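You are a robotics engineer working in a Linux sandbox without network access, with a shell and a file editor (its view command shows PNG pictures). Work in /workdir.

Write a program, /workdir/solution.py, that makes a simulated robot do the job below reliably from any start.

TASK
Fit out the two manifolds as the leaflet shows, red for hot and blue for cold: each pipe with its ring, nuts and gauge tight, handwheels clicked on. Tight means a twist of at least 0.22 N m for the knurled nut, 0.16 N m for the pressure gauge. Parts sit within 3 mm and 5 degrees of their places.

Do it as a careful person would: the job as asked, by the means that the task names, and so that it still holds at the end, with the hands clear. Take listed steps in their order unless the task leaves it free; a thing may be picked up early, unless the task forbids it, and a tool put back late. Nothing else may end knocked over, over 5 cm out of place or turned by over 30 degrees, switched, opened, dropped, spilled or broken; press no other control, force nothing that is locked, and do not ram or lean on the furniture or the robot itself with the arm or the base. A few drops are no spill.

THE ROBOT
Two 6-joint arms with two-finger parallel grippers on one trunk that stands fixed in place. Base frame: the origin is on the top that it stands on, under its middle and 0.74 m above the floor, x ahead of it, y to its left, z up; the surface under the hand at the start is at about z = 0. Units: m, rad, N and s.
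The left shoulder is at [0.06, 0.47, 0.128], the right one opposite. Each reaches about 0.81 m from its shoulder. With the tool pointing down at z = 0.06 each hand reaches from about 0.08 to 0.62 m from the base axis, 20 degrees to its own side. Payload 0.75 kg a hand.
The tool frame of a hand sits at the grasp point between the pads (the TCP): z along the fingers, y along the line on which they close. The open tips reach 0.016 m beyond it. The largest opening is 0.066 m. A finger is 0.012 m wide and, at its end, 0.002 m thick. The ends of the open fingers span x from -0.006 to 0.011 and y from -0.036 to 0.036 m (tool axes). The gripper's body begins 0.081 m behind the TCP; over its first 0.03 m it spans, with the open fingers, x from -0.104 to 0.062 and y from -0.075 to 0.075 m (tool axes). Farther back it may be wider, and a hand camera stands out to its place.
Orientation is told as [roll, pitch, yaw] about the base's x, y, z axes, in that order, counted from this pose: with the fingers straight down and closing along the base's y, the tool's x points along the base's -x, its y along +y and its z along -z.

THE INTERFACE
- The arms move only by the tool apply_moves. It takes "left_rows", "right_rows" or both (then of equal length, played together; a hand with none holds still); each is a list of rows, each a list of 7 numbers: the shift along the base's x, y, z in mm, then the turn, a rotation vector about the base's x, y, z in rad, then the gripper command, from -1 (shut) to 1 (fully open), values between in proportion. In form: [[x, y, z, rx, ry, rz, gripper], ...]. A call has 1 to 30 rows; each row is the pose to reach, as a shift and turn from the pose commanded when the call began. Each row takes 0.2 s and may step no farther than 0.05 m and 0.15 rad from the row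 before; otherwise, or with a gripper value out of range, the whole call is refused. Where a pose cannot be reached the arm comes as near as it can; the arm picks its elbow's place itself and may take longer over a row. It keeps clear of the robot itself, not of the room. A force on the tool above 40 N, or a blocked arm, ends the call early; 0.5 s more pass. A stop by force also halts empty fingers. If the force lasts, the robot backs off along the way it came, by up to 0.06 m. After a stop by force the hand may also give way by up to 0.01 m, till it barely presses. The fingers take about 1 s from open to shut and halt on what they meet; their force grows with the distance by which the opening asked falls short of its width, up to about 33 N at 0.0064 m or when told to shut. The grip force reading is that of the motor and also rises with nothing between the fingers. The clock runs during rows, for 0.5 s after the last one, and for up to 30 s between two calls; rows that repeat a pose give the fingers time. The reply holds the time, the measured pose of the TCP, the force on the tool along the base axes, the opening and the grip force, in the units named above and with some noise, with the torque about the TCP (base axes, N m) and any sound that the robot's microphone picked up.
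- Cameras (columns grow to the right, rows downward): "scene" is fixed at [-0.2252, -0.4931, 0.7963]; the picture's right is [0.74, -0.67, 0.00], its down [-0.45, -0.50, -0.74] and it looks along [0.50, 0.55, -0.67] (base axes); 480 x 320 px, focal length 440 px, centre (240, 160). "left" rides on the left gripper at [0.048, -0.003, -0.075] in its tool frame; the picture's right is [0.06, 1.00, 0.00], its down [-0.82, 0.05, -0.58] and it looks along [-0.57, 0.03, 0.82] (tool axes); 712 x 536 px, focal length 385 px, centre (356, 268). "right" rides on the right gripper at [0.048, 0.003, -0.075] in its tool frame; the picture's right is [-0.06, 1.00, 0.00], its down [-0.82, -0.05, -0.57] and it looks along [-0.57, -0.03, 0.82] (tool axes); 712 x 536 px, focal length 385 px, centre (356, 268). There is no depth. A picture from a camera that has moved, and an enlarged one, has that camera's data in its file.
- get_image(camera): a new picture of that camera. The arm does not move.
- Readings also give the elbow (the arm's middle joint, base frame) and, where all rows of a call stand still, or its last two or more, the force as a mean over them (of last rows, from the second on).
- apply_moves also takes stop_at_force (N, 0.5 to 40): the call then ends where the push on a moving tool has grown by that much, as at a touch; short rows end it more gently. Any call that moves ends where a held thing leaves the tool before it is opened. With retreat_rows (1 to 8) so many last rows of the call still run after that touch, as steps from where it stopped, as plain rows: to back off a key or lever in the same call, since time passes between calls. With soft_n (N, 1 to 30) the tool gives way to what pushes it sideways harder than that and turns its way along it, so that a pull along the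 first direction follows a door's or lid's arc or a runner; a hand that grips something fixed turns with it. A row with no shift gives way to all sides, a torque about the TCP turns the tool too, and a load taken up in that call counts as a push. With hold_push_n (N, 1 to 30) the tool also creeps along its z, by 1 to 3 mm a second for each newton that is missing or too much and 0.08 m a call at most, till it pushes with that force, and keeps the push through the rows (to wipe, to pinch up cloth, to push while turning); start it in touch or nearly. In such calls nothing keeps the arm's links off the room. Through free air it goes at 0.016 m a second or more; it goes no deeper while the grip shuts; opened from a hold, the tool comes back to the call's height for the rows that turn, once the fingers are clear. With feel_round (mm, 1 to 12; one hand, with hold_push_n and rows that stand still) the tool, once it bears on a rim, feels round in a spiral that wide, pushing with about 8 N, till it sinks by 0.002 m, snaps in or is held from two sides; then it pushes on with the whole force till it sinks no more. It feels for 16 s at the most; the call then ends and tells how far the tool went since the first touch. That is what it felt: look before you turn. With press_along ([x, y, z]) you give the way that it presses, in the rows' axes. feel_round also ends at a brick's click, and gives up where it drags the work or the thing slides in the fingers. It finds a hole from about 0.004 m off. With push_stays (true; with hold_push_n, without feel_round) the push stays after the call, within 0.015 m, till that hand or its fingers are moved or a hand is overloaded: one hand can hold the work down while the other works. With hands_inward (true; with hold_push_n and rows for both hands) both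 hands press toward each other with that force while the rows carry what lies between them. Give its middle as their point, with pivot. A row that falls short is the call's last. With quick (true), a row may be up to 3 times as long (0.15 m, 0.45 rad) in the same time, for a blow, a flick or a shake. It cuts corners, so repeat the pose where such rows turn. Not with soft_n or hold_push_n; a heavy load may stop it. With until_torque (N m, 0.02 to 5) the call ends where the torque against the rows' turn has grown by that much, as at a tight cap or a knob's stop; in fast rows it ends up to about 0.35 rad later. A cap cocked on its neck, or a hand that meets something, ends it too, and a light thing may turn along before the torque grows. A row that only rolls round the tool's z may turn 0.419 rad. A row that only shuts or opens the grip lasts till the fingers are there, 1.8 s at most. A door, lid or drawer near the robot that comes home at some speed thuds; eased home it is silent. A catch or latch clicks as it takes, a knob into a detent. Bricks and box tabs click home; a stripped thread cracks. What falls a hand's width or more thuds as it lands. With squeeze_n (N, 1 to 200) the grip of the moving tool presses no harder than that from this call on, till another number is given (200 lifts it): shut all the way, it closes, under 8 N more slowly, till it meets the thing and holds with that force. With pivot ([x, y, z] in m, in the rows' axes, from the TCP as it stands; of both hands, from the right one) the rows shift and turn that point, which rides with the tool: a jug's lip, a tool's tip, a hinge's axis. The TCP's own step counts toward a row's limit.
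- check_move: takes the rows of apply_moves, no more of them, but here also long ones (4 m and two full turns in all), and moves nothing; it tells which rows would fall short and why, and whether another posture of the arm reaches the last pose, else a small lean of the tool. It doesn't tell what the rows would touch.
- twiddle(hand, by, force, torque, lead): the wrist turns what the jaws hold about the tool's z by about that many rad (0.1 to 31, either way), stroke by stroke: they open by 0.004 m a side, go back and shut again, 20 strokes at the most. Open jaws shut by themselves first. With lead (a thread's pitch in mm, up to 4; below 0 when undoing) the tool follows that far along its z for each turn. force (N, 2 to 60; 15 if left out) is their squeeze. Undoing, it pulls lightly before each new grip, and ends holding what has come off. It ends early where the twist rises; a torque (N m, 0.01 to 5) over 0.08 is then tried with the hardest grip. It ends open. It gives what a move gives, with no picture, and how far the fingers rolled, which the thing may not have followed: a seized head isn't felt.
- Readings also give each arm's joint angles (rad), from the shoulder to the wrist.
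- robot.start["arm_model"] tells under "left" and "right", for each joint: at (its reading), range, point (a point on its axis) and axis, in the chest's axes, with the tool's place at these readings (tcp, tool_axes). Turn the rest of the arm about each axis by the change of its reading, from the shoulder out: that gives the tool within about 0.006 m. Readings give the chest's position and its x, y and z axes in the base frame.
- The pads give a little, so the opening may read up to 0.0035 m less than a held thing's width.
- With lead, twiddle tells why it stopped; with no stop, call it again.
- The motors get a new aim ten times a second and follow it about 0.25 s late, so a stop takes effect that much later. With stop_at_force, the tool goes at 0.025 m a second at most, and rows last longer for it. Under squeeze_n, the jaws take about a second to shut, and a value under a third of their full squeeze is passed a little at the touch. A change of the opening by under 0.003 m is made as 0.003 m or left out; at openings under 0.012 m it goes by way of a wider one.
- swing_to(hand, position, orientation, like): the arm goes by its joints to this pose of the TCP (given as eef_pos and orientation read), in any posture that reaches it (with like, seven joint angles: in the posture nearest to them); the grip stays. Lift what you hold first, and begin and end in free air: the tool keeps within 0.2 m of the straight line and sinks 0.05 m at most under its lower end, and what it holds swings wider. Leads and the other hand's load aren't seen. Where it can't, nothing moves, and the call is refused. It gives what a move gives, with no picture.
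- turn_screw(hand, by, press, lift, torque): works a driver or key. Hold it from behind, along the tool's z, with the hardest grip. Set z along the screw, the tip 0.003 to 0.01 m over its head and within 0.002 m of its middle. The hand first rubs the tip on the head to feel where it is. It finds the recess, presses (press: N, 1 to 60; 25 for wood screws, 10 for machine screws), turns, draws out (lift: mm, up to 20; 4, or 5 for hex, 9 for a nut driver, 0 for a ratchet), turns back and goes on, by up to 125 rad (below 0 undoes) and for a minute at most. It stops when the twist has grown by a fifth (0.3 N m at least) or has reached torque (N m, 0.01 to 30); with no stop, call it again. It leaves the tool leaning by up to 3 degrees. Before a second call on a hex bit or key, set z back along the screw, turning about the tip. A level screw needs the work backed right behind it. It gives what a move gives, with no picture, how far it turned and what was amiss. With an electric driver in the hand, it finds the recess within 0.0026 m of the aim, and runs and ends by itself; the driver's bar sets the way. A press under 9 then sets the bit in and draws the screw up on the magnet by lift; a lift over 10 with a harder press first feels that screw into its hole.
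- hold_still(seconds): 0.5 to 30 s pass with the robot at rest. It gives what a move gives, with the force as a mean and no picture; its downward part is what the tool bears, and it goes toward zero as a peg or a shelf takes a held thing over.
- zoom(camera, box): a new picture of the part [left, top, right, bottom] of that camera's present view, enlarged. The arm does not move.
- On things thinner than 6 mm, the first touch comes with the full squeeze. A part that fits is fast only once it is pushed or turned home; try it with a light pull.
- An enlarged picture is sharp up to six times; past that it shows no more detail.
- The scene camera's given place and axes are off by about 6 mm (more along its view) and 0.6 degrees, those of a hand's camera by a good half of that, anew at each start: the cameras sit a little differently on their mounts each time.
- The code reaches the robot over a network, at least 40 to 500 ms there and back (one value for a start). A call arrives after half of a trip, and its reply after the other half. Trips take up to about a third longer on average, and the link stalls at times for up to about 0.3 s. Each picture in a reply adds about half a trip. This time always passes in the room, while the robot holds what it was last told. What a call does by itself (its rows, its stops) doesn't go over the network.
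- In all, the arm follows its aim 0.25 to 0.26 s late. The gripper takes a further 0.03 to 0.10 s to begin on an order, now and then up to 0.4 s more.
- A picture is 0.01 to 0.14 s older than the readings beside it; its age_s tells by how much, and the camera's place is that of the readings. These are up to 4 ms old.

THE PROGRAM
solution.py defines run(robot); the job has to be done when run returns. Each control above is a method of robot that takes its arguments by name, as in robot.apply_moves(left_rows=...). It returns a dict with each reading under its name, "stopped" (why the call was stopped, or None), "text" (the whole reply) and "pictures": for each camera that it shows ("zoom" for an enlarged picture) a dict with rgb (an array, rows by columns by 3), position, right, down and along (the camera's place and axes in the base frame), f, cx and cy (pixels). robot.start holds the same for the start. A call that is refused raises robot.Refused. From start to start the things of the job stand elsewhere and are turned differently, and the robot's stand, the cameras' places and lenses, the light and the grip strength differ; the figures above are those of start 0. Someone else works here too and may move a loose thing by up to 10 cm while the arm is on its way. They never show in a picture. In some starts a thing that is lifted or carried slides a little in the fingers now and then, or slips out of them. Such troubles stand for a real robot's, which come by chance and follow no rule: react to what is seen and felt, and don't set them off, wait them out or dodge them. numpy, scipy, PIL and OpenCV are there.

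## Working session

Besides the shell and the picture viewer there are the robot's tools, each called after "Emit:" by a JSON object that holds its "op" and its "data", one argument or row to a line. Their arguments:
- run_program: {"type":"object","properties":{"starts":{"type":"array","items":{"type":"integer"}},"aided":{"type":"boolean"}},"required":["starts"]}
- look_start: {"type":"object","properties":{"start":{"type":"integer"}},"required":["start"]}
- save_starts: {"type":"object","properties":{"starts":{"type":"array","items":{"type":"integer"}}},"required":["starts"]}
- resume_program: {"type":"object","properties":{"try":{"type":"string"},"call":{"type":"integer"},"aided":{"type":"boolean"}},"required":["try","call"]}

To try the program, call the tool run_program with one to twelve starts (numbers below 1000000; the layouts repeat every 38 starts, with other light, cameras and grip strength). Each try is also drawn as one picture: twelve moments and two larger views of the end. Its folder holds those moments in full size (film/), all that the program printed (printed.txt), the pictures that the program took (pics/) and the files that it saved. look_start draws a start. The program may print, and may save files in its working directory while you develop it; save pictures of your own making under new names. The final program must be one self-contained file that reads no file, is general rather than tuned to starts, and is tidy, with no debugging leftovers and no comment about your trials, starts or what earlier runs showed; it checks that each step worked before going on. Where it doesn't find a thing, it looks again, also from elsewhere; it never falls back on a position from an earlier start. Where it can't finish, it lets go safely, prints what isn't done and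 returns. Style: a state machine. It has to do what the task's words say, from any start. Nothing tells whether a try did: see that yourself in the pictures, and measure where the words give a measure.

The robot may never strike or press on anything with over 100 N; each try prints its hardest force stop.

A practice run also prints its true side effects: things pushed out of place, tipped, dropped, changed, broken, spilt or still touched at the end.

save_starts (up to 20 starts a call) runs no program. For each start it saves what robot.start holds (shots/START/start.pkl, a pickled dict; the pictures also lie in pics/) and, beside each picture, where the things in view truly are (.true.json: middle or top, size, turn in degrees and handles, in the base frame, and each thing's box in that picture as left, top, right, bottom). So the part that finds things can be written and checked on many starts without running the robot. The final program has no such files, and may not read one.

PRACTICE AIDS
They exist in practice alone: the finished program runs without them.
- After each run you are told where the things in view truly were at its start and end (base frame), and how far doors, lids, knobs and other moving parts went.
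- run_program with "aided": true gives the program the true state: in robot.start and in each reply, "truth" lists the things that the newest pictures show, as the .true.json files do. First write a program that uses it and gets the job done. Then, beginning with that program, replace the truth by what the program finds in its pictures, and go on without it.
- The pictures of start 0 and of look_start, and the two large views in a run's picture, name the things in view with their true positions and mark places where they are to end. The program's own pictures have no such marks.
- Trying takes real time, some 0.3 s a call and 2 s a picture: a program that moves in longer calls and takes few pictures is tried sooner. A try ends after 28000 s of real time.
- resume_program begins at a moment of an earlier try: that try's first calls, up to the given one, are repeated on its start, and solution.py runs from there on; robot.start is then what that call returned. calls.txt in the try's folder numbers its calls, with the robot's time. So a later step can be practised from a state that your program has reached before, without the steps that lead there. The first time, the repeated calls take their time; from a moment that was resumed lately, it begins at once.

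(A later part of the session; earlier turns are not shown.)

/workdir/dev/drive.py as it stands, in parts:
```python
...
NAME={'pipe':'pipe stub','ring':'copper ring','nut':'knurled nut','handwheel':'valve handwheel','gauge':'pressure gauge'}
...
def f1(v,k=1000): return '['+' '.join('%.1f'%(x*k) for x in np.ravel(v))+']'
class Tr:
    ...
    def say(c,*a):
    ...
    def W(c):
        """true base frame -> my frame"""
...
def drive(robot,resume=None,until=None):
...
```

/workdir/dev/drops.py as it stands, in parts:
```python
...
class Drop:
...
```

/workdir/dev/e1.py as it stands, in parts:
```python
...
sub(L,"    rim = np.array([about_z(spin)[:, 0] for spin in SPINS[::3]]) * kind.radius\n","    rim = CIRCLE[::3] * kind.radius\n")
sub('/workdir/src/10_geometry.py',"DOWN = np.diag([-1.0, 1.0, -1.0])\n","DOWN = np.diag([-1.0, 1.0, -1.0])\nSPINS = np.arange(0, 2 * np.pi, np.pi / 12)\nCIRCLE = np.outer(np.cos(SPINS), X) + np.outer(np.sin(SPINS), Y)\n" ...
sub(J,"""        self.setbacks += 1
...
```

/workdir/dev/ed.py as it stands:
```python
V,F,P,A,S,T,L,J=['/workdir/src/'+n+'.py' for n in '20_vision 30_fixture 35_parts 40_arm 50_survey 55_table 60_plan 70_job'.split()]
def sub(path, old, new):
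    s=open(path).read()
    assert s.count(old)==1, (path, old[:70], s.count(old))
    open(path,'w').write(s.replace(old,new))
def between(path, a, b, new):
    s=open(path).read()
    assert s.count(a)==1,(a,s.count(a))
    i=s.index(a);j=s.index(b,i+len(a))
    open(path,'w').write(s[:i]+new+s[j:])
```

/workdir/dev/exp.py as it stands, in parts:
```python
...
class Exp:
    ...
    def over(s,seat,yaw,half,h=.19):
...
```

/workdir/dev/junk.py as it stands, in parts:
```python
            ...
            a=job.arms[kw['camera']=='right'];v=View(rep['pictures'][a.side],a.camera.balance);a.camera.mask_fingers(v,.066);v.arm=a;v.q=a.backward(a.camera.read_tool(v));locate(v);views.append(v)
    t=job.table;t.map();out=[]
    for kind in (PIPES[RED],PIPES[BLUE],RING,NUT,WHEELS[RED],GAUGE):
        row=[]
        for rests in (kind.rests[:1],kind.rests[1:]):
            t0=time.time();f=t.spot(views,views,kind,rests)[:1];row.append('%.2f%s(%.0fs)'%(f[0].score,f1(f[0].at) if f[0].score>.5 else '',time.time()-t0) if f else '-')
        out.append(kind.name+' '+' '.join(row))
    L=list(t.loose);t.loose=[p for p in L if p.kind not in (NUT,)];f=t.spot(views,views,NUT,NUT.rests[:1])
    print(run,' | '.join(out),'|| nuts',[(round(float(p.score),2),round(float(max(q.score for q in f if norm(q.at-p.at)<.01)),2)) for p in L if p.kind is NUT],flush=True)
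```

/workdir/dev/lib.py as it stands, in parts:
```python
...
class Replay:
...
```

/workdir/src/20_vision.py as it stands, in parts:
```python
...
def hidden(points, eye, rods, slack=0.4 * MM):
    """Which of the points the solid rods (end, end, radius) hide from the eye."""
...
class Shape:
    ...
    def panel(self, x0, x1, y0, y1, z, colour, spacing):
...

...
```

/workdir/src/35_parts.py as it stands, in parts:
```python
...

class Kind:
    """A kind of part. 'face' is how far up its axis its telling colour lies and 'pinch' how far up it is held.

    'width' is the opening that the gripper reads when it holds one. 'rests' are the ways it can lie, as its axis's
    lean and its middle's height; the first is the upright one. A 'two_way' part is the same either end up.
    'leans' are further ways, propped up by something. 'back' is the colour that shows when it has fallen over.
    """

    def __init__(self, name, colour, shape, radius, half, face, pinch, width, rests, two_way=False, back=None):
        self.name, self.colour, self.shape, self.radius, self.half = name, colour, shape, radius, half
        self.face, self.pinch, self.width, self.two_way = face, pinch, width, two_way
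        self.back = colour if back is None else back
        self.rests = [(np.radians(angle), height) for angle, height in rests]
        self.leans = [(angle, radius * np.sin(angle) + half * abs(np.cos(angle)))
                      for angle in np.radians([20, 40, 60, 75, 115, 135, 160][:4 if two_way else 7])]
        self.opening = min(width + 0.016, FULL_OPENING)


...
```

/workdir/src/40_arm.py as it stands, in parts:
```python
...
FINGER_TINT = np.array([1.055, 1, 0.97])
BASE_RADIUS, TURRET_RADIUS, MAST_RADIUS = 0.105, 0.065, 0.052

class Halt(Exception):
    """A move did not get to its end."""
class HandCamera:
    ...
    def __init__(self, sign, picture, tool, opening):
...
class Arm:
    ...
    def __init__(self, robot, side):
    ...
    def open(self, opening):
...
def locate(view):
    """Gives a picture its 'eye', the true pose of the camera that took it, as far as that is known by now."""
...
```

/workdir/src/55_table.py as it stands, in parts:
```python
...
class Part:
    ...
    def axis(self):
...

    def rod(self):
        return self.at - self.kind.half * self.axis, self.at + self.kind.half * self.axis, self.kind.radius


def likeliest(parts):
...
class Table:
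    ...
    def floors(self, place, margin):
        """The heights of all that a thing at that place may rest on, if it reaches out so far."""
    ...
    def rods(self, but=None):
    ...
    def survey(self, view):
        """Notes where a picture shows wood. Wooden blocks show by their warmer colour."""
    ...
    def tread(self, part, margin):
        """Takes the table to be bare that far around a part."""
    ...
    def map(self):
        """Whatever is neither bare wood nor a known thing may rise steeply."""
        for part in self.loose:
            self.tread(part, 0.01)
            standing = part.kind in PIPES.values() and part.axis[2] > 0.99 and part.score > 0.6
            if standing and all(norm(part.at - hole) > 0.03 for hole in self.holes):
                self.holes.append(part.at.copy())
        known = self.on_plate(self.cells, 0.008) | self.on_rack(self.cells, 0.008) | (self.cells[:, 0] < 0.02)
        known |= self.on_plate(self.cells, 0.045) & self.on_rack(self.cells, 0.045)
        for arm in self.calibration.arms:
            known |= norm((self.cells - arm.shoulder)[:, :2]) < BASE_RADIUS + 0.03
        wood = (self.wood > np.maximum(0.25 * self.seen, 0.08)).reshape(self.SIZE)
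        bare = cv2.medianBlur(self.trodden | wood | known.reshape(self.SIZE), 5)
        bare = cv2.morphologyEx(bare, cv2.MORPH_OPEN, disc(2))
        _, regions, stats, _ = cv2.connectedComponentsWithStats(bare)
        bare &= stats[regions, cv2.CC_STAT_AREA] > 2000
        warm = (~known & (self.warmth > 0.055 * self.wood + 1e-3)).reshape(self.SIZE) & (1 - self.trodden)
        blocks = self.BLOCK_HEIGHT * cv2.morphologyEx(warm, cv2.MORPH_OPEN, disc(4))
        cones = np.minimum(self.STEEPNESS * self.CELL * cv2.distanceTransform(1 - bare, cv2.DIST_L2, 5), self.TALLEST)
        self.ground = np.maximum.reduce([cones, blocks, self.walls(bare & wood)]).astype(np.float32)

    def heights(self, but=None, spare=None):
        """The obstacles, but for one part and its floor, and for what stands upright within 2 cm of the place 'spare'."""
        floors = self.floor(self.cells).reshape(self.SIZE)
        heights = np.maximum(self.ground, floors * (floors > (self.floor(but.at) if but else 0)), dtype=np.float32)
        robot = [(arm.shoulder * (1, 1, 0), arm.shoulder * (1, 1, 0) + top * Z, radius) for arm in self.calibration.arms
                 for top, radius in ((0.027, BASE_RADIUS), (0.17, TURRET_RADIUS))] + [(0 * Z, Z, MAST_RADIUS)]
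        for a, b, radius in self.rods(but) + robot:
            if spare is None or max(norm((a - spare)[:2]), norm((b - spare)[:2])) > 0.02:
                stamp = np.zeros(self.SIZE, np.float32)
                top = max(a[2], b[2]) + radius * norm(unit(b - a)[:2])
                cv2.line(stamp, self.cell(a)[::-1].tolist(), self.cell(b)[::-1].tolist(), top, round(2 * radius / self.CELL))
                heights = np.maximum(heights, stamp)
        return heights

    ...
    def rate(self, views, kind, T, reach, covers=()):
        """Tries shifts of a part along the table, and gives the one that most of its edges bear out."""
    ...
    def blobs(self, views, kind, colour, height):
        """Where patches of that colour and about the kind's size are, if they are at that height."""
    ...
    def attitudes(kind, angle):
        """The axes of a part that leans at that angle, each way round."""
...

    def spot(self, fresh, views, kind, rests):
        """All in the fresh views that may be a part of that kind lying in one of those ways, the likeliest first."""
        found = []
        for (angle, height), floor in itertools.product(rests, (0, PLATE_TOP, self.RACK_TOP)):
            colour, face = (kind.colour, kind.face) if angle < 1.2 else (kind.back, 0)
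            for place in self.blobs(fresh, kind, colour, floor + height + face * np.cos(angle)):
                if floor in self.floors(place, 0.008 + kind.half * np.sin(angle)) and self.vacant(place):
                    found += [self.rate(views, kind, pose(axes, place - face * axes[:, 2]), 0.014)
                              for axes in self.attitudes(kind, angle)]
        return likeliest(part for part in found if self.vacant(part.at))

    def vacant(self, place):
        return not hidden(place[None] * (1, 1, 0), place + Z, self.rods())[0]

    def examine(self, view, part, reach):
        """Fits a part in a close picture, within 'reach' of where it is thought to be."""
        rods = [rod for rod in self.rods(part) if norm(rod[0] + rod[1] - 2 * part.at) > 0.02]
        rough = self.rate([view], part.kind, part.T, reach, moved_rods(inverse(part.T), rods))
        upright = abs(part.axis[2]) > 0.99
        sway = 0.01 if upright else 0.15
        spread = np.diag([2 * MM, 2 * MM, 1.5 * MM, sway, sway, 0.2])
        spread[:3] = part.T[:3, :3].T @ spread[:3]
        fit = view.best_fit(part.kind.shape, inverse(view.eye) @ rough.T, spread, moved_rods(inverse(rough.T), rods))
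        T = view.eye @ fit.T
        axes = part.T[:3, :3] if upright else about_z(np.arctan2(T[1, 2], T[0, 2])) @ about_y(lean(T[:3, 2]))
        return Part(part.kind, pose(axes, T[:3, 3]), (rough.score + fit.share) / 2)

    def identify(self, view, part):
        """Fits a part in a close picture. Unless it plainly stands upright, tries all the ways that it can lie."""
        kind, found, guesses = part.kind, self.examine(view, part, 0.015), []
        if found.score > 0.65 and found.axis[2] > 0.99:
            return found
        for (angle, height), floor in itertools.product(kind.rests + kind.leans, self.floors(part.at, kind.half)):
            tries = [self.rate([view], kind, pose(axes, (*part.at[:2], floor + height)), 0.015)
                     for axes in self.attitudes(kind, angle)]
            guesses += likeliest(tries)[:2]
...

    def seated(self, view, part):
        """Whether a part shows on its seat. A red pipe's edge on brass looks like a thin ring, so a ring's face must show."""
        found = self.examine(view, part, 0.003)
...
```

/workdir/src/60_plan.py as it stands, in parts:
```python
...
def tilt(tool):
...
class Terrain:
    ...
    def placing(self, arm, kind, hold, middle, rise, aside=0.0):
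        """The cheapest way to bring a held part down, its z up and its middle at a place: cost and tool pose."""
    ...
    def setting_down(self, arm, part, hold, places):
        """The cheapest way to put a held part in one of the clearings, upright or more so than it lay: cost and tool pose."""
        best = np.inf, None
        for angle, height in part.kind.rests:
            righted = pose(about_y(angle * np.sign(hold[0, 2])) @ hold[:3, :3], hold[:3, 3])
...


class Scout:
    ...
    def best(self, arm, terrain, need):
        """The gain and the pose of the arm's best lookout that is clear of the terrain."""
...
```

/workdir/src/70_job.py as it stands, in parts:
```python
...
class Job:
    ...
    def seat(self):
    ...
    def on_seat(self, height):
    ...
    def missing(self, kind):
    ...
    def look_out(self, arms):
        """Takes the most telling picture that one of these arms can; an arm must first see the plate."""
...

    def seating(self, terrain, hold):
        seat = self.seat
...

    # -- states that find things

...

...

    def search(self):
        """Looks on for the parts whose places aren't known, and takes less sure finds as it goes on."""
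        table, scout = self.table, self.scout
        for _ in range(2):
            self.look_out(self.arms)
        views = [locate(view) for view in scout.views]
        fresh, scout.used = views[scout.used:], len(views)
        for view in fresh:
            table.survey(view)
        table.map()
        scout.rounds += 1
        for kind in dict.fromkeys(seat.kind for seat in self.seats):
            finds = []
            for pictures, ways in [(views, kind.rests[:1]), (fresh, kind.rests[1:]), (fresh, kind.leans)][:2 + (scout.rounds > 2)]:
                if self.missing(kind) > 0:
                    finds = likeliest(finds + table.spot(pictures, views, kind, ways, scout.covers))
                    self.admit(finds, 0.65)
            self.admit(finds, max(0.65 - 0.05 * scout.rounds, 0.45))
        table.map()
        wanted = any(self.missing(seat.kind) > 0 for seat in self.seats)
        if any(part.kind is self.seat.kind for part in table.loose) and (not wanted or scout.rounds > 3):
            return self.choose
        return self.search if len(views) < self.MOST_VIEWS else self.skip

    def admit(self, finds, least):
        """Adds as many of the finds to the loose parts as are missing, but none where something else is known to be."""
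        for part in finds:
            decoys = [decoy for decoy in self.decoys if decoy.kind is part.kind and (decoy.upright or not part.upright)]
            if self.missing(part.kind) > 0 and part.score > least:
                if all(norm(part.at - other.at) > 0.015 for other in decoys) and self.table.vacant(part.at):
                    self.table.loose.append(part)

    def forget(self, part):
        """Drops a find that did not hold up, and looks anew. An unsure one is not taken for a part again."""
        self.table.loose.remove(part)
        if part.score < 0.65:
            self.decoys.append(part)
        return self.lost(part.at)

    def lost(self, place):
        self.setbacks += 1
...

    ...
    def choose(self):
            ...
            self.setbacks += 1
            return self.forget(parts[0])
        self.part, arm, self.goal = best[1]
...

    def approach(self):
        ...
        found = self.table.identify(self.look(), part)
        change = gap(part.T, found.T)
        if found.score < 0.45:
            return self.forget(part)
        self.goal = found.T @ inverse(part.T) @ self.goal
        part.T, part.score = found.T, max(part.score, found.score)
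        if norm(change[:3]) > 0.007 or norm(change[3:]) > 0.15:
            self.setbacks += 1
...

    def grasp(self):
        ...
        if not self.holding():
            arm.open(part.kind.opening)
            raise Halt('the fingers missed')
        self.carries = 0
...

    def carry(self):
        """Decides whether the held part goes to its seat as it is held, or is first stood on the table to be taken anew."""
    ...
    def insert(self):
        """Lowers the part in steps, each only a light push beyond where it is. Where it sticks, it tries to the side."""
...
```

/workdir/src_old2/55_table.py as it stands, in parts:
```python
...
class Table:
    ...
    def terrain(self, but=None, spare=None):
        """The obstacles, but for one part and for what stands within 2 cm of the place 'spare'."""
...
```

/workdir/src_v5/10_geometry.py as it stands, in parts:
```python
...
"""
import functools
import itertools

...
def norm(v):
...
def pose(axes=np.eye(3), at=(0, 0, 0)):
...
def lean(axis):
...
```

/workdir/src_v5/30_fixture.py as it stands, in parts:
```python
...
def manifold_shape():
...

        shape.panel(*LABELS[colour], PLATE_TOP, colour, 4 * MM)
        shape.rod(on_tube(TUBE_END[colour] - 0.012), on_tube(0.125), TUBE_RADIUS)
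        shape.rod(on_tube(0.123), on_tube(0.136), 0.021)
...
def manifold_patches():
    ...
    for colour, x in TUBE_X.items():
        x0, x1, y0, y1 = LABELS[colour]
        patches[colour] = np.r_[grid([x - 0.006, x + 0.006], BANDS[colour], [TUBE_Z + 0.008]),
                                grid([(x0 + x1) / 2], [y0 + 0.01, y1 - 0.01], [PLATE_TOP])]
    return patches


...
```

```bash
cd /workdir; python - <<'P'
import sys;sys.path.insert(0,'dev')
from ed import *
sub(J,"""                if all(norm(part.at - other.at) > 0.015 for other in decoys) and self.table.vacant(part.at):""","""                if all(norm(part.at - other.at) > 0.015 for other in self.table.loose + decoys) and self.table.vacant(part.at):""")
sub(T,"part.axis[2] > 0.99 and part.score > 0.6","part.upright and part.score > 0.6")
sub(T,"        upright = abs(part.axis[2]) > 0.99\n        sway = 0.01 if upright else 0.15","        plumb = abs(part.axis[2]) > 0.99\n        sway = 0.01 if plumb else 0.15")
sub(T,"axes = part.T[:3, :3] if upright else","axes = part.T[:3, :3] if plumb else")
sub(T,"found.score > 0.65 and found.axis[2] > 0.99","found.score > 0.65 and found.upright")
between(T,"    def spot(self,","    def vacant(",'''    def spot(self, fresh, views, kind, ways, area):
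        """All in the fresh views and in the area that may be a part of that kind, lying in one of those ways."""
        found = []
        for (angle, height, rarity), floor in itertools.product(ways, (0, PLATE_TOP, self.RACK_TOP)):
            colour, face = (kind.colour, kind.face) if angle < 1.2 else (kind.back, 0)
            for place in self.blobs(fresh, kind, colour, floor + height + face * np.cos(angle)):
                if area(place) and floor in self.floors(place, 0.008 + kind.half * np.sin(angle)) and self.vacant(place):
                    found += [self.rate(views, kind, pose(axes, place - face * axes[:, 2]), 0.014).marked_down(rarity)
                              for axes in self.attitudes(kind, angle)]
        return found

''')
sub(T,"""        return not hidden(place[None] * (1, 1, 0), place + Z, self.rods())[0]""","""        return not hidden(place[None] * (1, 1, 0), place + Z, self.rods() + [MAST])[0]""")
between(T,"        for (angle, height), floor in itertools.product(kind.rests + kind.leans","    def seated(",'''        for (angle, height, rarity), floor in itertools.product(kind.rests + kind.leans, self.floors(part.at, kind.half)):
            tries = [self.rate([view], kind, pose(axes, (*part.at[:2], floor + height)), 0.015).marked_down(rarity)
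                     for axes in self.attitudes(kind, angle)]
            guesses += [(guess, rarity) for guess in likeliest(tries)[:2]]
        guesses.sort(key=lambda item: -item[0].score)
        other = likeliest(self.examine(view, guess, 0.005).marked_down(rarity) for guess, rarity in guesses[:12])[0]
        return other if other.score > max(found.score + 0.02, 0.6) else found

''')
sub(T,"""    def rod(self):
        return self.at""","""    def marked_down(self, by):
        return Part(self.kind, self.T, self.score - by)

    def rod(self):
        return self.at""")
sub(T,"] + [(0 * Z, Z, MAST_RADIUS)]","] + [MAST]")
sub(A,"BASE_RADIUS, TURRET_RADIUS, MAST_RADIUS = 0.105, 0.065, 0.052","BASE_RADIUS, TURRET_RADIUS, MAST = 0.105, 0.065, (0 * Z, Z, 0.052)")
sub(P,"""        self.rests = [(np.radians(angle), height) for angle, height in rests]
        self.leans = [(angle, radius * np.sin(angle) + half * abs(np.cos(angle)))
""","""        self.rests = [(np.radians(angle), height, 0.04 * (angle > 0)) for angle, height in rests]
        self.leans = [(angle, radius * np.sin(angle) + half * abs(np.cos(angle)), 0.1)
""")
between(P,"    'width' is the opening",'    """\n\n    def __init__(self, name, colour',"""    'width' is the opening that the gripper reads when it holds one. 'rests' are the ways it can lie, as its axis's
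    lean, its middle's height and how rare that is; the first is the upright one. 'leans' are further ways, propped up
    by something. A 'two_way' part is the same either end up. 'back' is the colour that shows when it has fallen over.
""")
sub(L,"for angle, height in part.kind.rests:","for angle, height, _ in part.kind.rests:")
sub(F,"""        shape.panel(*LABELS[colour], PLATE_TOP, colour, 4 * MM)
""","""        x0, x1, y0, y1 = LABELS[colour]
        shape.panel(x0, x1, y0, y1, PLATE_TOP, colour, 4 * MM)
        shape.rod(((x0 + x1) / 2, y0, PLATE_TOP - 0.006), ((x0 + x1) / 2, y1, PLATE_TOP - 0.006), 0.006)
""")
P
sed -i 's/kind.rests\[:1\],kind.rests\[1:\])/kind.rests[:1],kind.rests[1:],kind.leans)/; s/f=t.spot(views,views,kind,rests)\[:1\]/f=likeliest(p for p in t.spot(views if rests is not kind.leans else views[-2:],views,kind,rests,job.scout.covers) if t.vacant(p.at))[:1]/; s/f=t.spot(views,views,NUT,NUT.rests\[:1\])/f=t.spot(views,views,NUT,NUT.rests[:1],job.scout.covers)/; s/t=job.table;t.map()/t=job.table;job.scout.focus(job.calibration.plate[:3,3],.42);job.scout.rounds=2;t.map()/' dev/junk.py
cd dev; (python closetest.py > ../v/close.txt 2>&1 &) ; timeout 560 python junk.py 033_start18 033_start21 033_start26; cat ../v/close.txt
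```

```text
033_start18 red pipe 0.27(1s) 0.25(17s) 0.16(8s) | blue pipe 0.23(1s) 0.30(14s) 0.38(12s) | ring 0.28(2s) 0.33(18s) 0.19(3s) | nut 0.32(1s) 0.52[167.9 468.0 16.5](14s) 0.48(7s) | red handwheel 0.17(0s) 0.24(7s) 0.11(3s) | gauge 0.30(1s) 0.45(44s) 0.35(18s) || nuts [(0.9, 0.89), (0.9, 0.89), (0.85, 0.86), (0.79, 0.79)]
033_start21 red pipe 0.21(1s) 0.23(21s) 0.27(13s) | blue pipe 0.23(1s) 0.30(20s) 0.22(10s) | ring 0.29(2s) 0.32(21s) 0.25(28s) | nut 0.17(0s) 0.69[236.4 68.1 28.5](12s) 0.60[232.3 125.7 31.2](9s) | red handwheel 0.18(0s) 0.19(8s) 0.16(10s) | gauge 0.28(1s) 0.38(45s) 0.18(20s) || nuts [(0.89, 0.89), (0.87, 0.89), (0.74, 0.74), (0.54, 0.54)]
0 blue pipe true 90.0 | up 0.39 | best 0.89 lean 92 err [-1.1 0.6 0.8] 8.2s
1 blue pipe true 90.0 | up 0.18 | best 0.89 lean 92 err [-2.0 0.6 1.3] 9.4s
3 red pipe true 90.0 | up 0.10 | best 0.73 lean 91 err [-0.0 1.0 -0.0] 7.5s
4 red pipe true 90.0 | up 0.29 | best 0.81 lean 91 err [-1.6 1.5 -1.0] 7.7s
5 red pipe true 62.0 | up 0.16 | best 0.73 lean 63 err [6.6 -0.8 -4.8] 7.6s
6 red pipe true 62.0 | up 0.16 | best 0.82 lean 65 err [6.7 4.4 -5.1] 8.9s
8 ring true 180.0 | up 0.93 | best 0.93 lean 0 err [0.0 1.3 -0.3] 0.1s
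9 ring true 180.0 | up 0.92 | best 0.92 lean 0 err [-1.3 1.4 -0.5] 0.1s
11 blue handwheel true 24.0 | up 0.53 | best 0.88 lean 23 err [1.2 0.1 1.3] 21.3s
12 blue handwheel true 24.0 | up 0.51 | best 0.88 lean 23 err [0.6 0.2 1.1] 17.8s
13 red pipe true 90.0 | up 0.10 | best 0.79 lean 79 err [10.1 1.9 -12.4] 6.6s
14 red pipe true 90.0 | up 0.11 | best 0.77 lean 86 err [-0.3 -0.3 -2.6] 5.6s
16 blue pipe true 90.0 | up 0.36 | best 0.91 lean 87 err [-0.5 -0.5 1.8] 5.7s
17 blue pipe true 90.0 | up 0.06 | best 0.89 lean 91 err [-0.6 -1.2 2.0] 5.5s
19 ring true 180.0 | up 0.92 | best 0.92 lean 0 err [-0.5 -0.5 -0.1] 0.1s
20 ring true 180.0 | up 0.93 | best 0.93 lean 0 err [-0.7 -0.8 -0.6] 0.1s
22 blue handwheel true 180.0 | up 0.46 | best 0.80 lean 180 err [-0.0 0.2 1.0] 18.4s
23 blue handwheel true 180.0 | up 0.45 | best 0.83 lean 180 err [-0.5 -1.0 1.3] 17.9s
25 nut true 0 | up 0.91 | best 0.91 lean 0 err [-2.9 -0.8 0.7] 0.1s
26 nut true 90 | up 0.31 | best 0.75 lean 90 err [-0.9 0.8 1.2] 8.0s
27 nut true 90 | up 0.24 | best 0.65 lean 90 err [-0.7 0.3 1.3] 7.9s
29 nut true 90 | up 0.29 | best 0.77 lean 89 err [-2.8 2.7 -1.7] 8.0s
30 nut true 180 | up 0.53 | best 0.87 lean 180 err [-1.1 0.8 0.1] 7.9s
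31 nut true 180 | up 0.53 | best 0.79 lean 180 err [-0.3 1.1 0.1] 8.0s
```

```bash
cd /workdir; python - <<'P'
import sys;sys.path.insert(0,'dev')
from ed import *
G='/workdir/src/10_geometry.py'
sub(G,"import functools\n","import collections\nimport functools\n")
between(P,"class Kind:","        self.opening = min(",'''# A way to lie: the axis's lean, the middle's height, how rare it is, and how far from the middle its floor may be.
Way = collections.namedtuple('Way', 'angle height rarity span')


class Kind:
    """A kind of part. 'face' is how far up its axis its telling colour lies and 'pinch' how far up it is held.

    'width' is the opening that the gripper reads when it holds one. 'rests' are the ways it can lie, the upright
    one first; 'leans' are further ways, propped up by something. A 'two_way' part is the same either end up.
    'back' is the colour that shows when it has fallen over.
    """

    def __init__(self, name, colour, shape, radius, half, face, pinch, width, rests, two_way=False, back=None):
        self.name, self.colour, self.shape, self.radius, self.half = name, colour, shape, radius, half
        self.face, self.pinch, self.width, self.two_way = face, pinch, width, two_way
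        self.back = colour if back is None else back
        self.rests = [Way(np.radians(angle), height, 0.04 * (angle > 0), 0.008) for angle, height in rests]
        self.leans = [Way(angle, radius * np.sin(angle) + half * abs(np.cos(angle)), 0.1, max(radius, half))
                      for angle in np.radians([20, 40, 60, 75, 115, 135, 160][:4 if two_way else 7])]
''')
sub(L,"for angle, height, _ in part.kind.rests:","for angle, height, *_ in part.kind.rests:")
between(T,"        for (angle, height, rarity), floor in itertools.product(ways","    def vacant(",'''        for way, floor in itertools.product(ways, (0, PLATE_TOP, self.RACK_TOP)):
            colour, face = (kind.colour, kind.face) if way.angle < 1.2 else (kind.back, 0)
            for place in self.blobs(fresh, kind, colour, floor + way.height + face * np.cos(way.angle)):
                if area(place) and floor in self.floors(place, way.span) and self.vacant(place):
                    for axes in self.attitudes(kind, way.angle):
                        part = self.rate(views, kind, pose(axes, place - face * axes[:, 2]), 0.014)
                        found.append(part.marked_down(way.rarity + 0.05 * (floor > 0 and way.angle > 0)))
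        return found

''')
between(T,"        kind, found, guesses = part.kind","    def seated(",'''        kind, guesses = part.kind, []
        found = self.examine(view, part, 0.015).marked_down(0 if part.upright else 0.06)
        if found.score > 0.65 and found.upright:
            return found
        for way in kind.rests + kind.leans:
            for floor in self.floors(part.at, way.span):
                tries = [self.rate([view], kind, pose(axes, (*part.at[:2], floor + way.height)), 0.015)
                         for axes in self.attitudes(kind, way.angle)]
                guesses += [(guess, way.rarity) for guess in likeliest(tries)[:2]]
        guesses.sort(key=lambda item: item[1] - item[0].score)
        other = likeliest(self.examine(view, guess, 0.005).marked_down(rarity) for guess, rarity in guesses[:12])[0]
        return other if other.score > max(found.score + 0.03, 0.6) else found

''')
between(J,"    def search(self):","    def lost(",'''    def search(self):
        """Looks on for the parts whose places aren't known, and takes less sure finds as it goes on."""
        table, scout = self.table, self.scout
        for _ in range(2):
            self.look_out(self.arms)
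        views = [locate(view) for view in scout.views]
        for view in views[scout.used:]:
            table.survey(view)
        table.map()
        scout.used, scout.rounds = len(views), scout.rounds + 1
        for kind in dict.fromkeys(seat.kind for seat in self.seats):
            self.gather(kind)
        table.map()
        wanted = any(self.missing(seat.kind) > 0 for seat in self.seats)
        if any(part.kind is self.seat.kind for part in table.loose) and (not wanted or scout.rounds > 3):
            return self.choose
        return self.search if len(views) < self.MOST_VIEWS else self.skip

    def gather(self, kind):
        """Admits the finds of a kind. Upright ones come first, unless a part has just been lost."""
        scout, finds = self.scout, []
        searches = [(scout.views, kind.rests[:1])]
        if scout.rounds > 3 or self.setbacks and kind is self.seat.kind:
            searches.append((scout.views if scout.rounds == 4 else scout.views[-2:], kind.rests[1:]))
        if scout.rounds > 2 and kind is self.seat.kind:
            searches.append((scout.views[-2:], kind.leans))
        for pictures, ways in searches:
            if self.missing(kind) > 0:
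                for part in self.table.spot(pictures, scout.views, kind, ways, scout.covers):
                    letdowns = sum(decoy.kind is kind and norm(decoy.at - part.at) < 0.02 for decoy in self.decoys)
                    finds.append(part.marked_down(0.15 * letdowns))
                self.admit(finds, 0.65)
        self.admit(finds, max(0.65 - 0.05 * scout.rounds, 0.45))

    def admit(self, finds, least):
        """Adds as many of the finds to the loose parts as are missing, but none where something else is known to be."""
        for part in likeliest(finds):
            if part.score > least and self.missing(part.kind) > 0 and self.table.vacant(part.at):
                if all(norm(part.at - other.at) > 0.015 for other in self.table.loose):
                    self.table.loose.append(part)

    def forget(self, part):
        """Drops a find that did not hold up, and looks anew. Finds at that place will count for less."""
        self.table.loose.remove(part)
        self.decoys.append(part)
        return self.lost(part.at)

''')
sub(J,"            return self.forget(parts[0])","            return self.lost(parts[0].at) if parts[0].upright and parts[0].score > 0.65 else self.forget(parts[0])")
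sub(J,"""            arm.open(part.kind.opening)
            raise Halt('the fingers missed')""","""            arm.open(part.kind.opening)
            return self.forget(part)""")
P
cd dev; (python closetest.py 13 14 > ../v/close.txt 2>&1;python closetest.py >> ../v/close.txt 2>&1 ) ; cat ../v/close.txt
```

```text
13 red pipe true 90.0 | up 0.10 | best 0.79 lean 79 err [10.1 1.9 -12.4] 6.8s
14 red pipe true 90.0 | up 0.11 | best 0.77 lean 86 err [-0.3 -0.3 -2.6] 6.4s
0 blue pipe true 90.0 | up 0.39 | best 0.89 lean 92 err [-1.1 0.6 0.8] 8.0s
1 blue pipe true 90.0 | up 0.18 | best 0.89 lean 92 err [-2.0 0.6 1.3] 7.7s
3 red pipe true 90.0 | up 0.10 | best 0.73 lean 91 err [-0.0 1.0 -0.0] 5.9s
4 red pipe true 90.0 | up 0.29 | best 0.81 lean 91 err [-1.6 1.5 -1.0] 6.0s
5 red pipe true 62.0 | up 0.16 | best 0.73 lean 63 err [6.6 -0.8 -4.8] 6.1s
6 red pipe true 62.0 | up 0.16 | best 0.82 lean 65 err [6.7 4.4 -5.1] 6.6s
8 ring true 180.0 | up 0.93 | best 0.93 lean 0 err [0.0 1.3 -0.3] 0.1s
9 ring true 180.0 | up 0.92 | best 0.92 lean 0 err [-1.3 1.4 -0.5] 0.1s
11 blue handwheel true 24.0 | up 0.53 | best 0.88 lean 23 err [1.2 0.1 1.3] 14.0s
12 blue handwheel true 24.0 | up 0.51 | best 0.88 lean 23 err [0.6 0.2 1.1] 13.5s
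13 red pipe true 90.0 | up 0.10 | best 0.79 lean 79 err [10.1 1.9 -12.4] 6.8s
14 red pipe true 90.0 | up 0.11 | best 0.77 lean 86 err [-0.3 -0.3 -2.6] 6.2s
16 blue pipe true 90.0 | up 0.36 | best 0.91 lean 87 err [-0.5 -0.5 1.8] 6.7s
17 blue pipe true 90.0 | up 0.06 | best 0.89 lean 91 err [-0.6 -1.2 2.0] 6.7s
19 ring true 180.0 | up 0.92 | best 0.92 lean 0 err [-0.5 -0.5 -0.1] 0.1s
20 ring true 180.0 | up 0.93 | best 0.93 lean 0 err [-0.7 -0.8 -0.6] 0.1s
22 blue handwheel true 180.0 | up 0.46 | best 0.80 lean 180 err [-0.0 0.2 1.0] 22.1s
23 blue handwheel true 180.0 | up 0.45 | best 0.83 lean 180 err [-0.5 -1.0 1.3] 21.7s
25 nut true 0 | up 0.91 | best 0.91 lean 0 err [-2.9 -0.8 0.7] 0.1s
26 nut true 90 | up 0.31 | best 0.75 lean 90 err [-0.9 0.8 1.2] 9.4s
27 nut true 90 | up 0.24 | best 0.65 lean 90 err [-0.7 0.3 1.3] 9.3s
29 nut true 90 | up 0.29 | best 0.77 lean 89 err [-2.8 2.7 -1.7] 9.2s
30 nut true 180 | up 0.53 | best 0.87 lean 180 err [-1.1 0.8 0.1] 8.6s
31 nut true 180 | up 0.53 | best 0.79 lean 180 err [-0.3 1.1 0.1] 8.8s
```

```bash
cd /workdir; python - <<'P'
import sys;sys.path.insert(0,'dev')
from ed import *
sub(J,'''Finds at that place will count for less."""
        self.table.loose.remove(part)
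        self.decoys.append(part)
''','''If it was unsure, finds there will count for less."""
        self.table.loose.remove(part)
        if part.score < 0.65:
            self.decoys.append(part)
''')
sub(J,"            return self.lost(parts[0].at) if parts[0].upright and parts[0].score > 0.65 else self.forget(parts[0])","            return self.forget(parts[0])")
sub(J,"""        change = gap(part.T, found.T)
        if found.score < 0.45:""","""        change, part.score = gap(part.T, found.T), found.score
        if found.score < 0.45:""")
sub(J,"        part.T, part.score = found.T, max(part.score, found.score)\n","        part.T = found.T\n")
sub(J,"""            arm.open(part.kind.opening)
            return self.forget(part)""","""            arm.open(part.kind.opening)
            self.table.failed.append(self.goal)
            return self.forget(part)""")
P
sed -n '/def choose/,/def refit_hold/p' src/70_job.py
```

```text
    def choose(self):
        """Plans which part to take for the next seat, with which hand and how."""
        if not self.seats:
            return self.finish
        kind = self.seat.kind
        parts = [part for part in self.table.loose if part.kind is kind]
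        if not parts:
            self.scout.focus(self.calibration.plate[:3, 3], 0.42)
            return self.search
        at_seat, choices = Terrain(self.table, spare=self.on_seat(0)), []
        clearings = at_seat.clearings(self.mounter)
        for part in parts:
            terrain = Terrain(self.table, but=part)
            choices += [(cost + 1 - part.score, part, arm, tool, hold)
                        for arm in self.arms for cost, tool, hold in terrain.grasps(arm, part)]
        best = self.TOO_COSTLY, None
        for cost, part, arm, tool, hold in sorted(choices, key=lambda choice: choice[0]):
            if arm is self.mounter and cost < best[0]:
                best = min(best, (cost + self.seating(at_seat, hold)[0] + 2 * tilt(hold) ** 2, (part, arm, tool)),
                           key=lambda item: item[0])
            if cost + RELAY_COST < best[0]:
                best = min(best, (cost + RELAY_COST + at_seat.setting_down(arm, part, hold, clearings)[0],
                                  (part, arm, tool)), key=lambda item: item[0])
        if best[1] is None:
            self.table.tread(parts[0], 0.012 + 0.003 * self.setbacks)
            self.setbacks += 1
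            return self.forget(parts[0])
        self.part, arm, self.goal = best[1]
        self.use(arm)
        return self.approach

    def approach(self):
        """Looks at the part from just above it."""
        part = self.part
        self.travel(hover_over(self.goal), part.kind.opening)
        found = self.table.identify(self.look(), part)
        change, part.score = gap(part.T, found.T), found.score
        if found.score < 0.45:
            return self.forget(part)
        self.goal = found.T @ inverse(part.T) @ self.goal
        part.T = found.T
        if norm(change[:3]) > 0.007 or norm(change[3:]) > 0.15:
            self.setbacks += 1
            return self.choose
        return self.grasp

    def grasp(self):
        arm, part = self.arm, self.part
        arm.glide(self.goal, 0.009, touch=True)
        if arm.tool()[2, 3] < self.goal[2, 3] + 0.007:
            arm.settle(self.goal, PINCH, within=1.2 * MM, touch=True)
        miss = carry(arm.tool(), PINCH) - carry(self.goal, PINCH)
        if norm(miss) > 5 * MM or miss[2] > 0.55 * part.kind.half:
            raise Halt('something is in the way')
        arm.relax()
        arm.shut()
        if not self.holding():
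            arm.open(part.kind.opening)
            self.table.failed.append(self.goal)
            return self.forget(part)
        self.carries = 0
        hold = inverse(arm.tool()) @ part.T
        if part.kind.two_way and hold[2, 2] > 0:
            hold = hold @ pose(DOWN)
        axis = unit(hold[:3, 2] * (1, 0, 1))
        self.hold = pose(align(hold[:3, 2], axis) @ hold[:3, :3], hold[:3, 3] * (1, 0, 1))
        self.table.loose.remove(part)
        return self.carry

    def carry(self):
        """Decides whether the held part goes to its seat as it is held, or is first stood on the table to be taken anew."""
        terrain = Terrain(self.table, spare=self.on_seat(0))
        direct, self.goal = self.seating(terrain, self.hold) if self.arm is self.mounter else (np.inf, None)
        direct += 2 * tilt(self.hold) ** 2 + 0.3 * self.carries ** 2
        self.carries += 1
        if self.carries > self.MOST_CARRIES:
            return self.let_go
        if direct > RELAY_COST:
            cost, tool = terrain.setting_down(self.arm, self.part, self.hold, terrain.clearings(self.mounter))
            if cost + RELAY_COST + 1 < direct:
                self.goal = tool
                return self.set_down
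        return self.aim if direct < np.inf else self.let_go

    def refit_hold(self, view):
```

```bash
cd /workdir; python - <<'P'
import sys;sys.path.insert(0,'dev')
from ed import *
between(J,"    def seating(self","    # -- states that find",'''    def seating(self, terrain, arm, part, hold):
        """The cost and the tool's pose for mounting a part as it is held. One that has fallen over is stood up first."""
        if arm is not self.mounter or lean(part.axis) > 1 and not part.kind.two_way:
            return np.inf, None
        middle = self.on_seat(self.seat.lands + part.kind.half)
        cost, tool = terrain.placing(arm, part.kind, hold, middle, self.seat.rise, self.seat.aside)
        return cost + 2 * tilt(hold) ** 2, tool

''')
between(J,"        best = self.TOO_COSTLY, None","            self.table.tread(parts[0]",'''        least, plan = self.TOO_COSTLY, None
        for cost, part, arm, tool, hold in sorted(choices, key=lambda choice: choice[0]):
            onward = self.seating(at_seat, arm, part, hold)[0] if cost < least else np.inf
            if cost + RELAY_COST < min(least, cost + onward):
                onward = min(onward, RELAY_COST + at_seat.setting_down(arm, part, hold, clearings)[0])
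            if cost + onward < least:
                least, plan = cost + onward, (part, arm, tool)
        if plan is None:
''')
sub(J,"self.part, arm, self.goal = best[1]","self.part, arm, self.goal = plan")
sub(J,"""self.seating(terrain, self.hold) if self.arm is self.mounter else (np.inf, None)
        direct += 2 * tilt(self.hold) ** 2 + 0.3""","""self.seating(terrain, self.arm, self.part, self.hold)
        direct += 0.3""")
P
cat >> dev/drops.py <<'P'
def stress(robot,seed,seats=(0,2,3,5,8,9,10,11,12,13,14)):
    """drops these parts once each, late in the carry, and lets the job recover"""
    Drop.rng.seed(seed);Drop.plan={i:.5+.5*Drop.rng.random() for i in seats}
    _lost=Job.lost
    def lost(s,place):
        if Drop.last is not None: Tr.pending=(Drop.last.kind,s.robot.n);Drop.last=None
        return _lost(s,place)
    _search=Job.search
    def search(s):
        nxt=_search(s)
        if getattr(Tr,'pending',None):
            kind,_=Tr.pending;Tr.pending=None;name=NAME[kind.name.split()[-1]]
            Tr.say('   TRUTH',[(f1(carry(Tr.W(),t['centre'])),t['tilt']) for t in s.robot.truth if t['name']==name])
        return nxt
    search.__name__='search';Job.search=search;Job.lost=lost;drive(robot)
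P
cat > solution.py <<'P'
import sys,os;sys.path.insert(0,'/workdir/dev')
def run(robot):
    n=int(os.getcwd().split('start')[-1])
    if 38<=n<50:
        import drops;drops.stress(robot,n)
    else:
        from drive import drive;drive(robot)
P
cat dev/replay.py; cd dev; timeout 500 python - <<'P'
from drive import *
# offline smoke test: replay the survey of an earlier run with the new code (same calls expected)
os.makedirs('/tmp/x',exist_ok=True);os.chdir('/tmp/x')
r=Replay('033_start21');Tr.robot=r;job=Tr.job=Job(r);Tr.f=sys.stdout;st=job.wake
import drive;drive.savejob=lambda *a:None
try:
    while r.n<75: st=st()
except Exception as e: traceback.print_exc()
P
```

```text
"""replay.py RUN lo hi : re-runs the saved job against the log (same src needed) and prints joint-level follow data"""
from drive import *
run=sys.argv[1];lo,hi=int(sys.argv[2]),int(sys.argv[3])
n0=max(n for n in (int(os.path.basename(p)[:4]) for p in glob.glob(f'/workdir/runs/{run}/states/*.pkl')) if n<=lo)
r=Replay(run,n0);r.truth=None;Tr.robot=r;job,state=loadjob(run,n0,r)
_f=Arm.follow
def follow(s,path,**k):
    q0=s.q.copy();a0=s.aim.copy();r_=_f(s,path,**k);r.last=r_
    if r.n>=lo: print(r.n,''.join(x[0] for x in k if k[x]),'want',f1(path[-1]-q0),'daim',f1(s.aim-a0),'q-goal',f1(s.q-path[-1]),'q-aim',f1(s.q-s.aim),'band',f1(s.band(s.q)[:,1]),'mm',f1((s.forward(s.q)-s.forward(path[-1]))[:3,3]))
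    if r.n>=hi: sys.exit()
    return r_
Arm.follow=follow
job.run(getattr(job,state))Traceback (most recent call last):
  File "<stdin>", line 7, in <module>
  File "/workdir/dev/drive.py", line 61, in w
    ys=[t['centre'][1] for t in getattr(r,'truth',None) or [] if t['name']=='pipe stub' and abs(t['centre'][2]-.044)<.002]
                                ^^^^^^^^^^^^^^^^^^^^^^^^^^^^^
TypeError: 'function' object is not iterable
```

```bash
cd /workdir/dev; cat > smoke.py <<'P'
"""smoke.py RUN n : replays a run's replies against the present code up to call n (or until the calls differ)"""
from drive import *
import drive
os.makedirs('/tmp/x',exist_ok=True);os.chdir('/tmp/x')
r=Replay(sys.argv[1]);r.truth=None;Tr.robot=r;job=Tr.job=Job(r);Tr.f=sys.stdout;st=job.wake
try:
    while r.n<int(sys.argv[2]): st=st()
except Exception as e: print(traceback.format_exc()[-600:])
P
timeout 500 python smoke.py 033_start21 90 | cut -c1-150
```

```text
0 t0 WAKE l 
2 t0 FIND_PLATE l 
5 t0 SURVEY l 
   nosight 26 46 0.62
26 t0 SEARCH r 
   found red pipe [259.1 316.3 44.0] lean 0.0 s 0.74
   found red pipe [378.6 318.0 44.0] lean 0.0 s 0.73
   found blue pipe [318.7 317.2 44.0] lean 0.0 s 0.77
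   found blue pipe [439.8 318.2 44.0] lean 0.0 s 0.75
   found ring [451.1 39.9 4.5] lean 0.0 s 0.82
   found ring [441.6 183.1 4.5] lean 0.0 s 0.81
   found ring [227.8 374.2 4.5] lean 0.0 s 0.65
   found ring [570.7 384.0 4.5] lean 0.0 s 0.61
   found nut [159.8 -9.7 12.5] lean 0.0 s 0.89
   found nut [145.8 210.9 12.5] lean 0.0 s 0.87
   found nut [287.3 -303.5 12.5] lean 0.0 s 0.74
   found red handwheel [206.5 -244.9 9.5] lean 0.0 s 0.95
   found blue handwheel [230.7 -139.5 9.5] lean 0.0 s 0.94
   found gauge [380.1 -193.4 19.0] lean 0.0 s 0.74
31 t0 SEARCH l 
   found nut [553.4 -239.3 12.5] lean 0.0 s 0.56
35 t0 CHOOSE l red pipe on the hot manifold
   left [259.1 316.3 44.0] tilt 0.00 q [-0.7 -0.2 2.3 0.0 1.0 -0.4] crowd 0.1
35 t0 APPROACH l 
70_job.py", line 63, in travel
    arm.follow(path, rest=True)
    ~~~~~~~~~~^^^^^^^^^^^^^^^^^
  File "/workdir/src/40_arm.py", line 227, in follow
    reply = self.send(aims)
  File "/workdir/src/40_arm.py", line 200, in send
    reply = self.take(self.robot.apply_moves(**{self.side + '_rows': rows}, **options))
                      ~~~~~~~~~~~~~~~~~~~~~~^^^^^^^^^^^^^^^^^^^^^^^^^^^^^^^^^^^^^^^^^^
  File "/workdir/dev/lib.py", line 58, in call
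    s.n,nm,k,rep=next(s.it);assert nm==name,(s.n,nm,name)
                                   ^^^^^^^^
AssertionError: (37, 'get_image', 'apply_moves')
```

```bash
cd /workdir; rm -rf src_v6; cp -r src src_v6; df -h /workdir | tail -1; du -sh runs
```

```text
/dev/vda        252G  9.9G   72G  13% /
7.5G	runs
```

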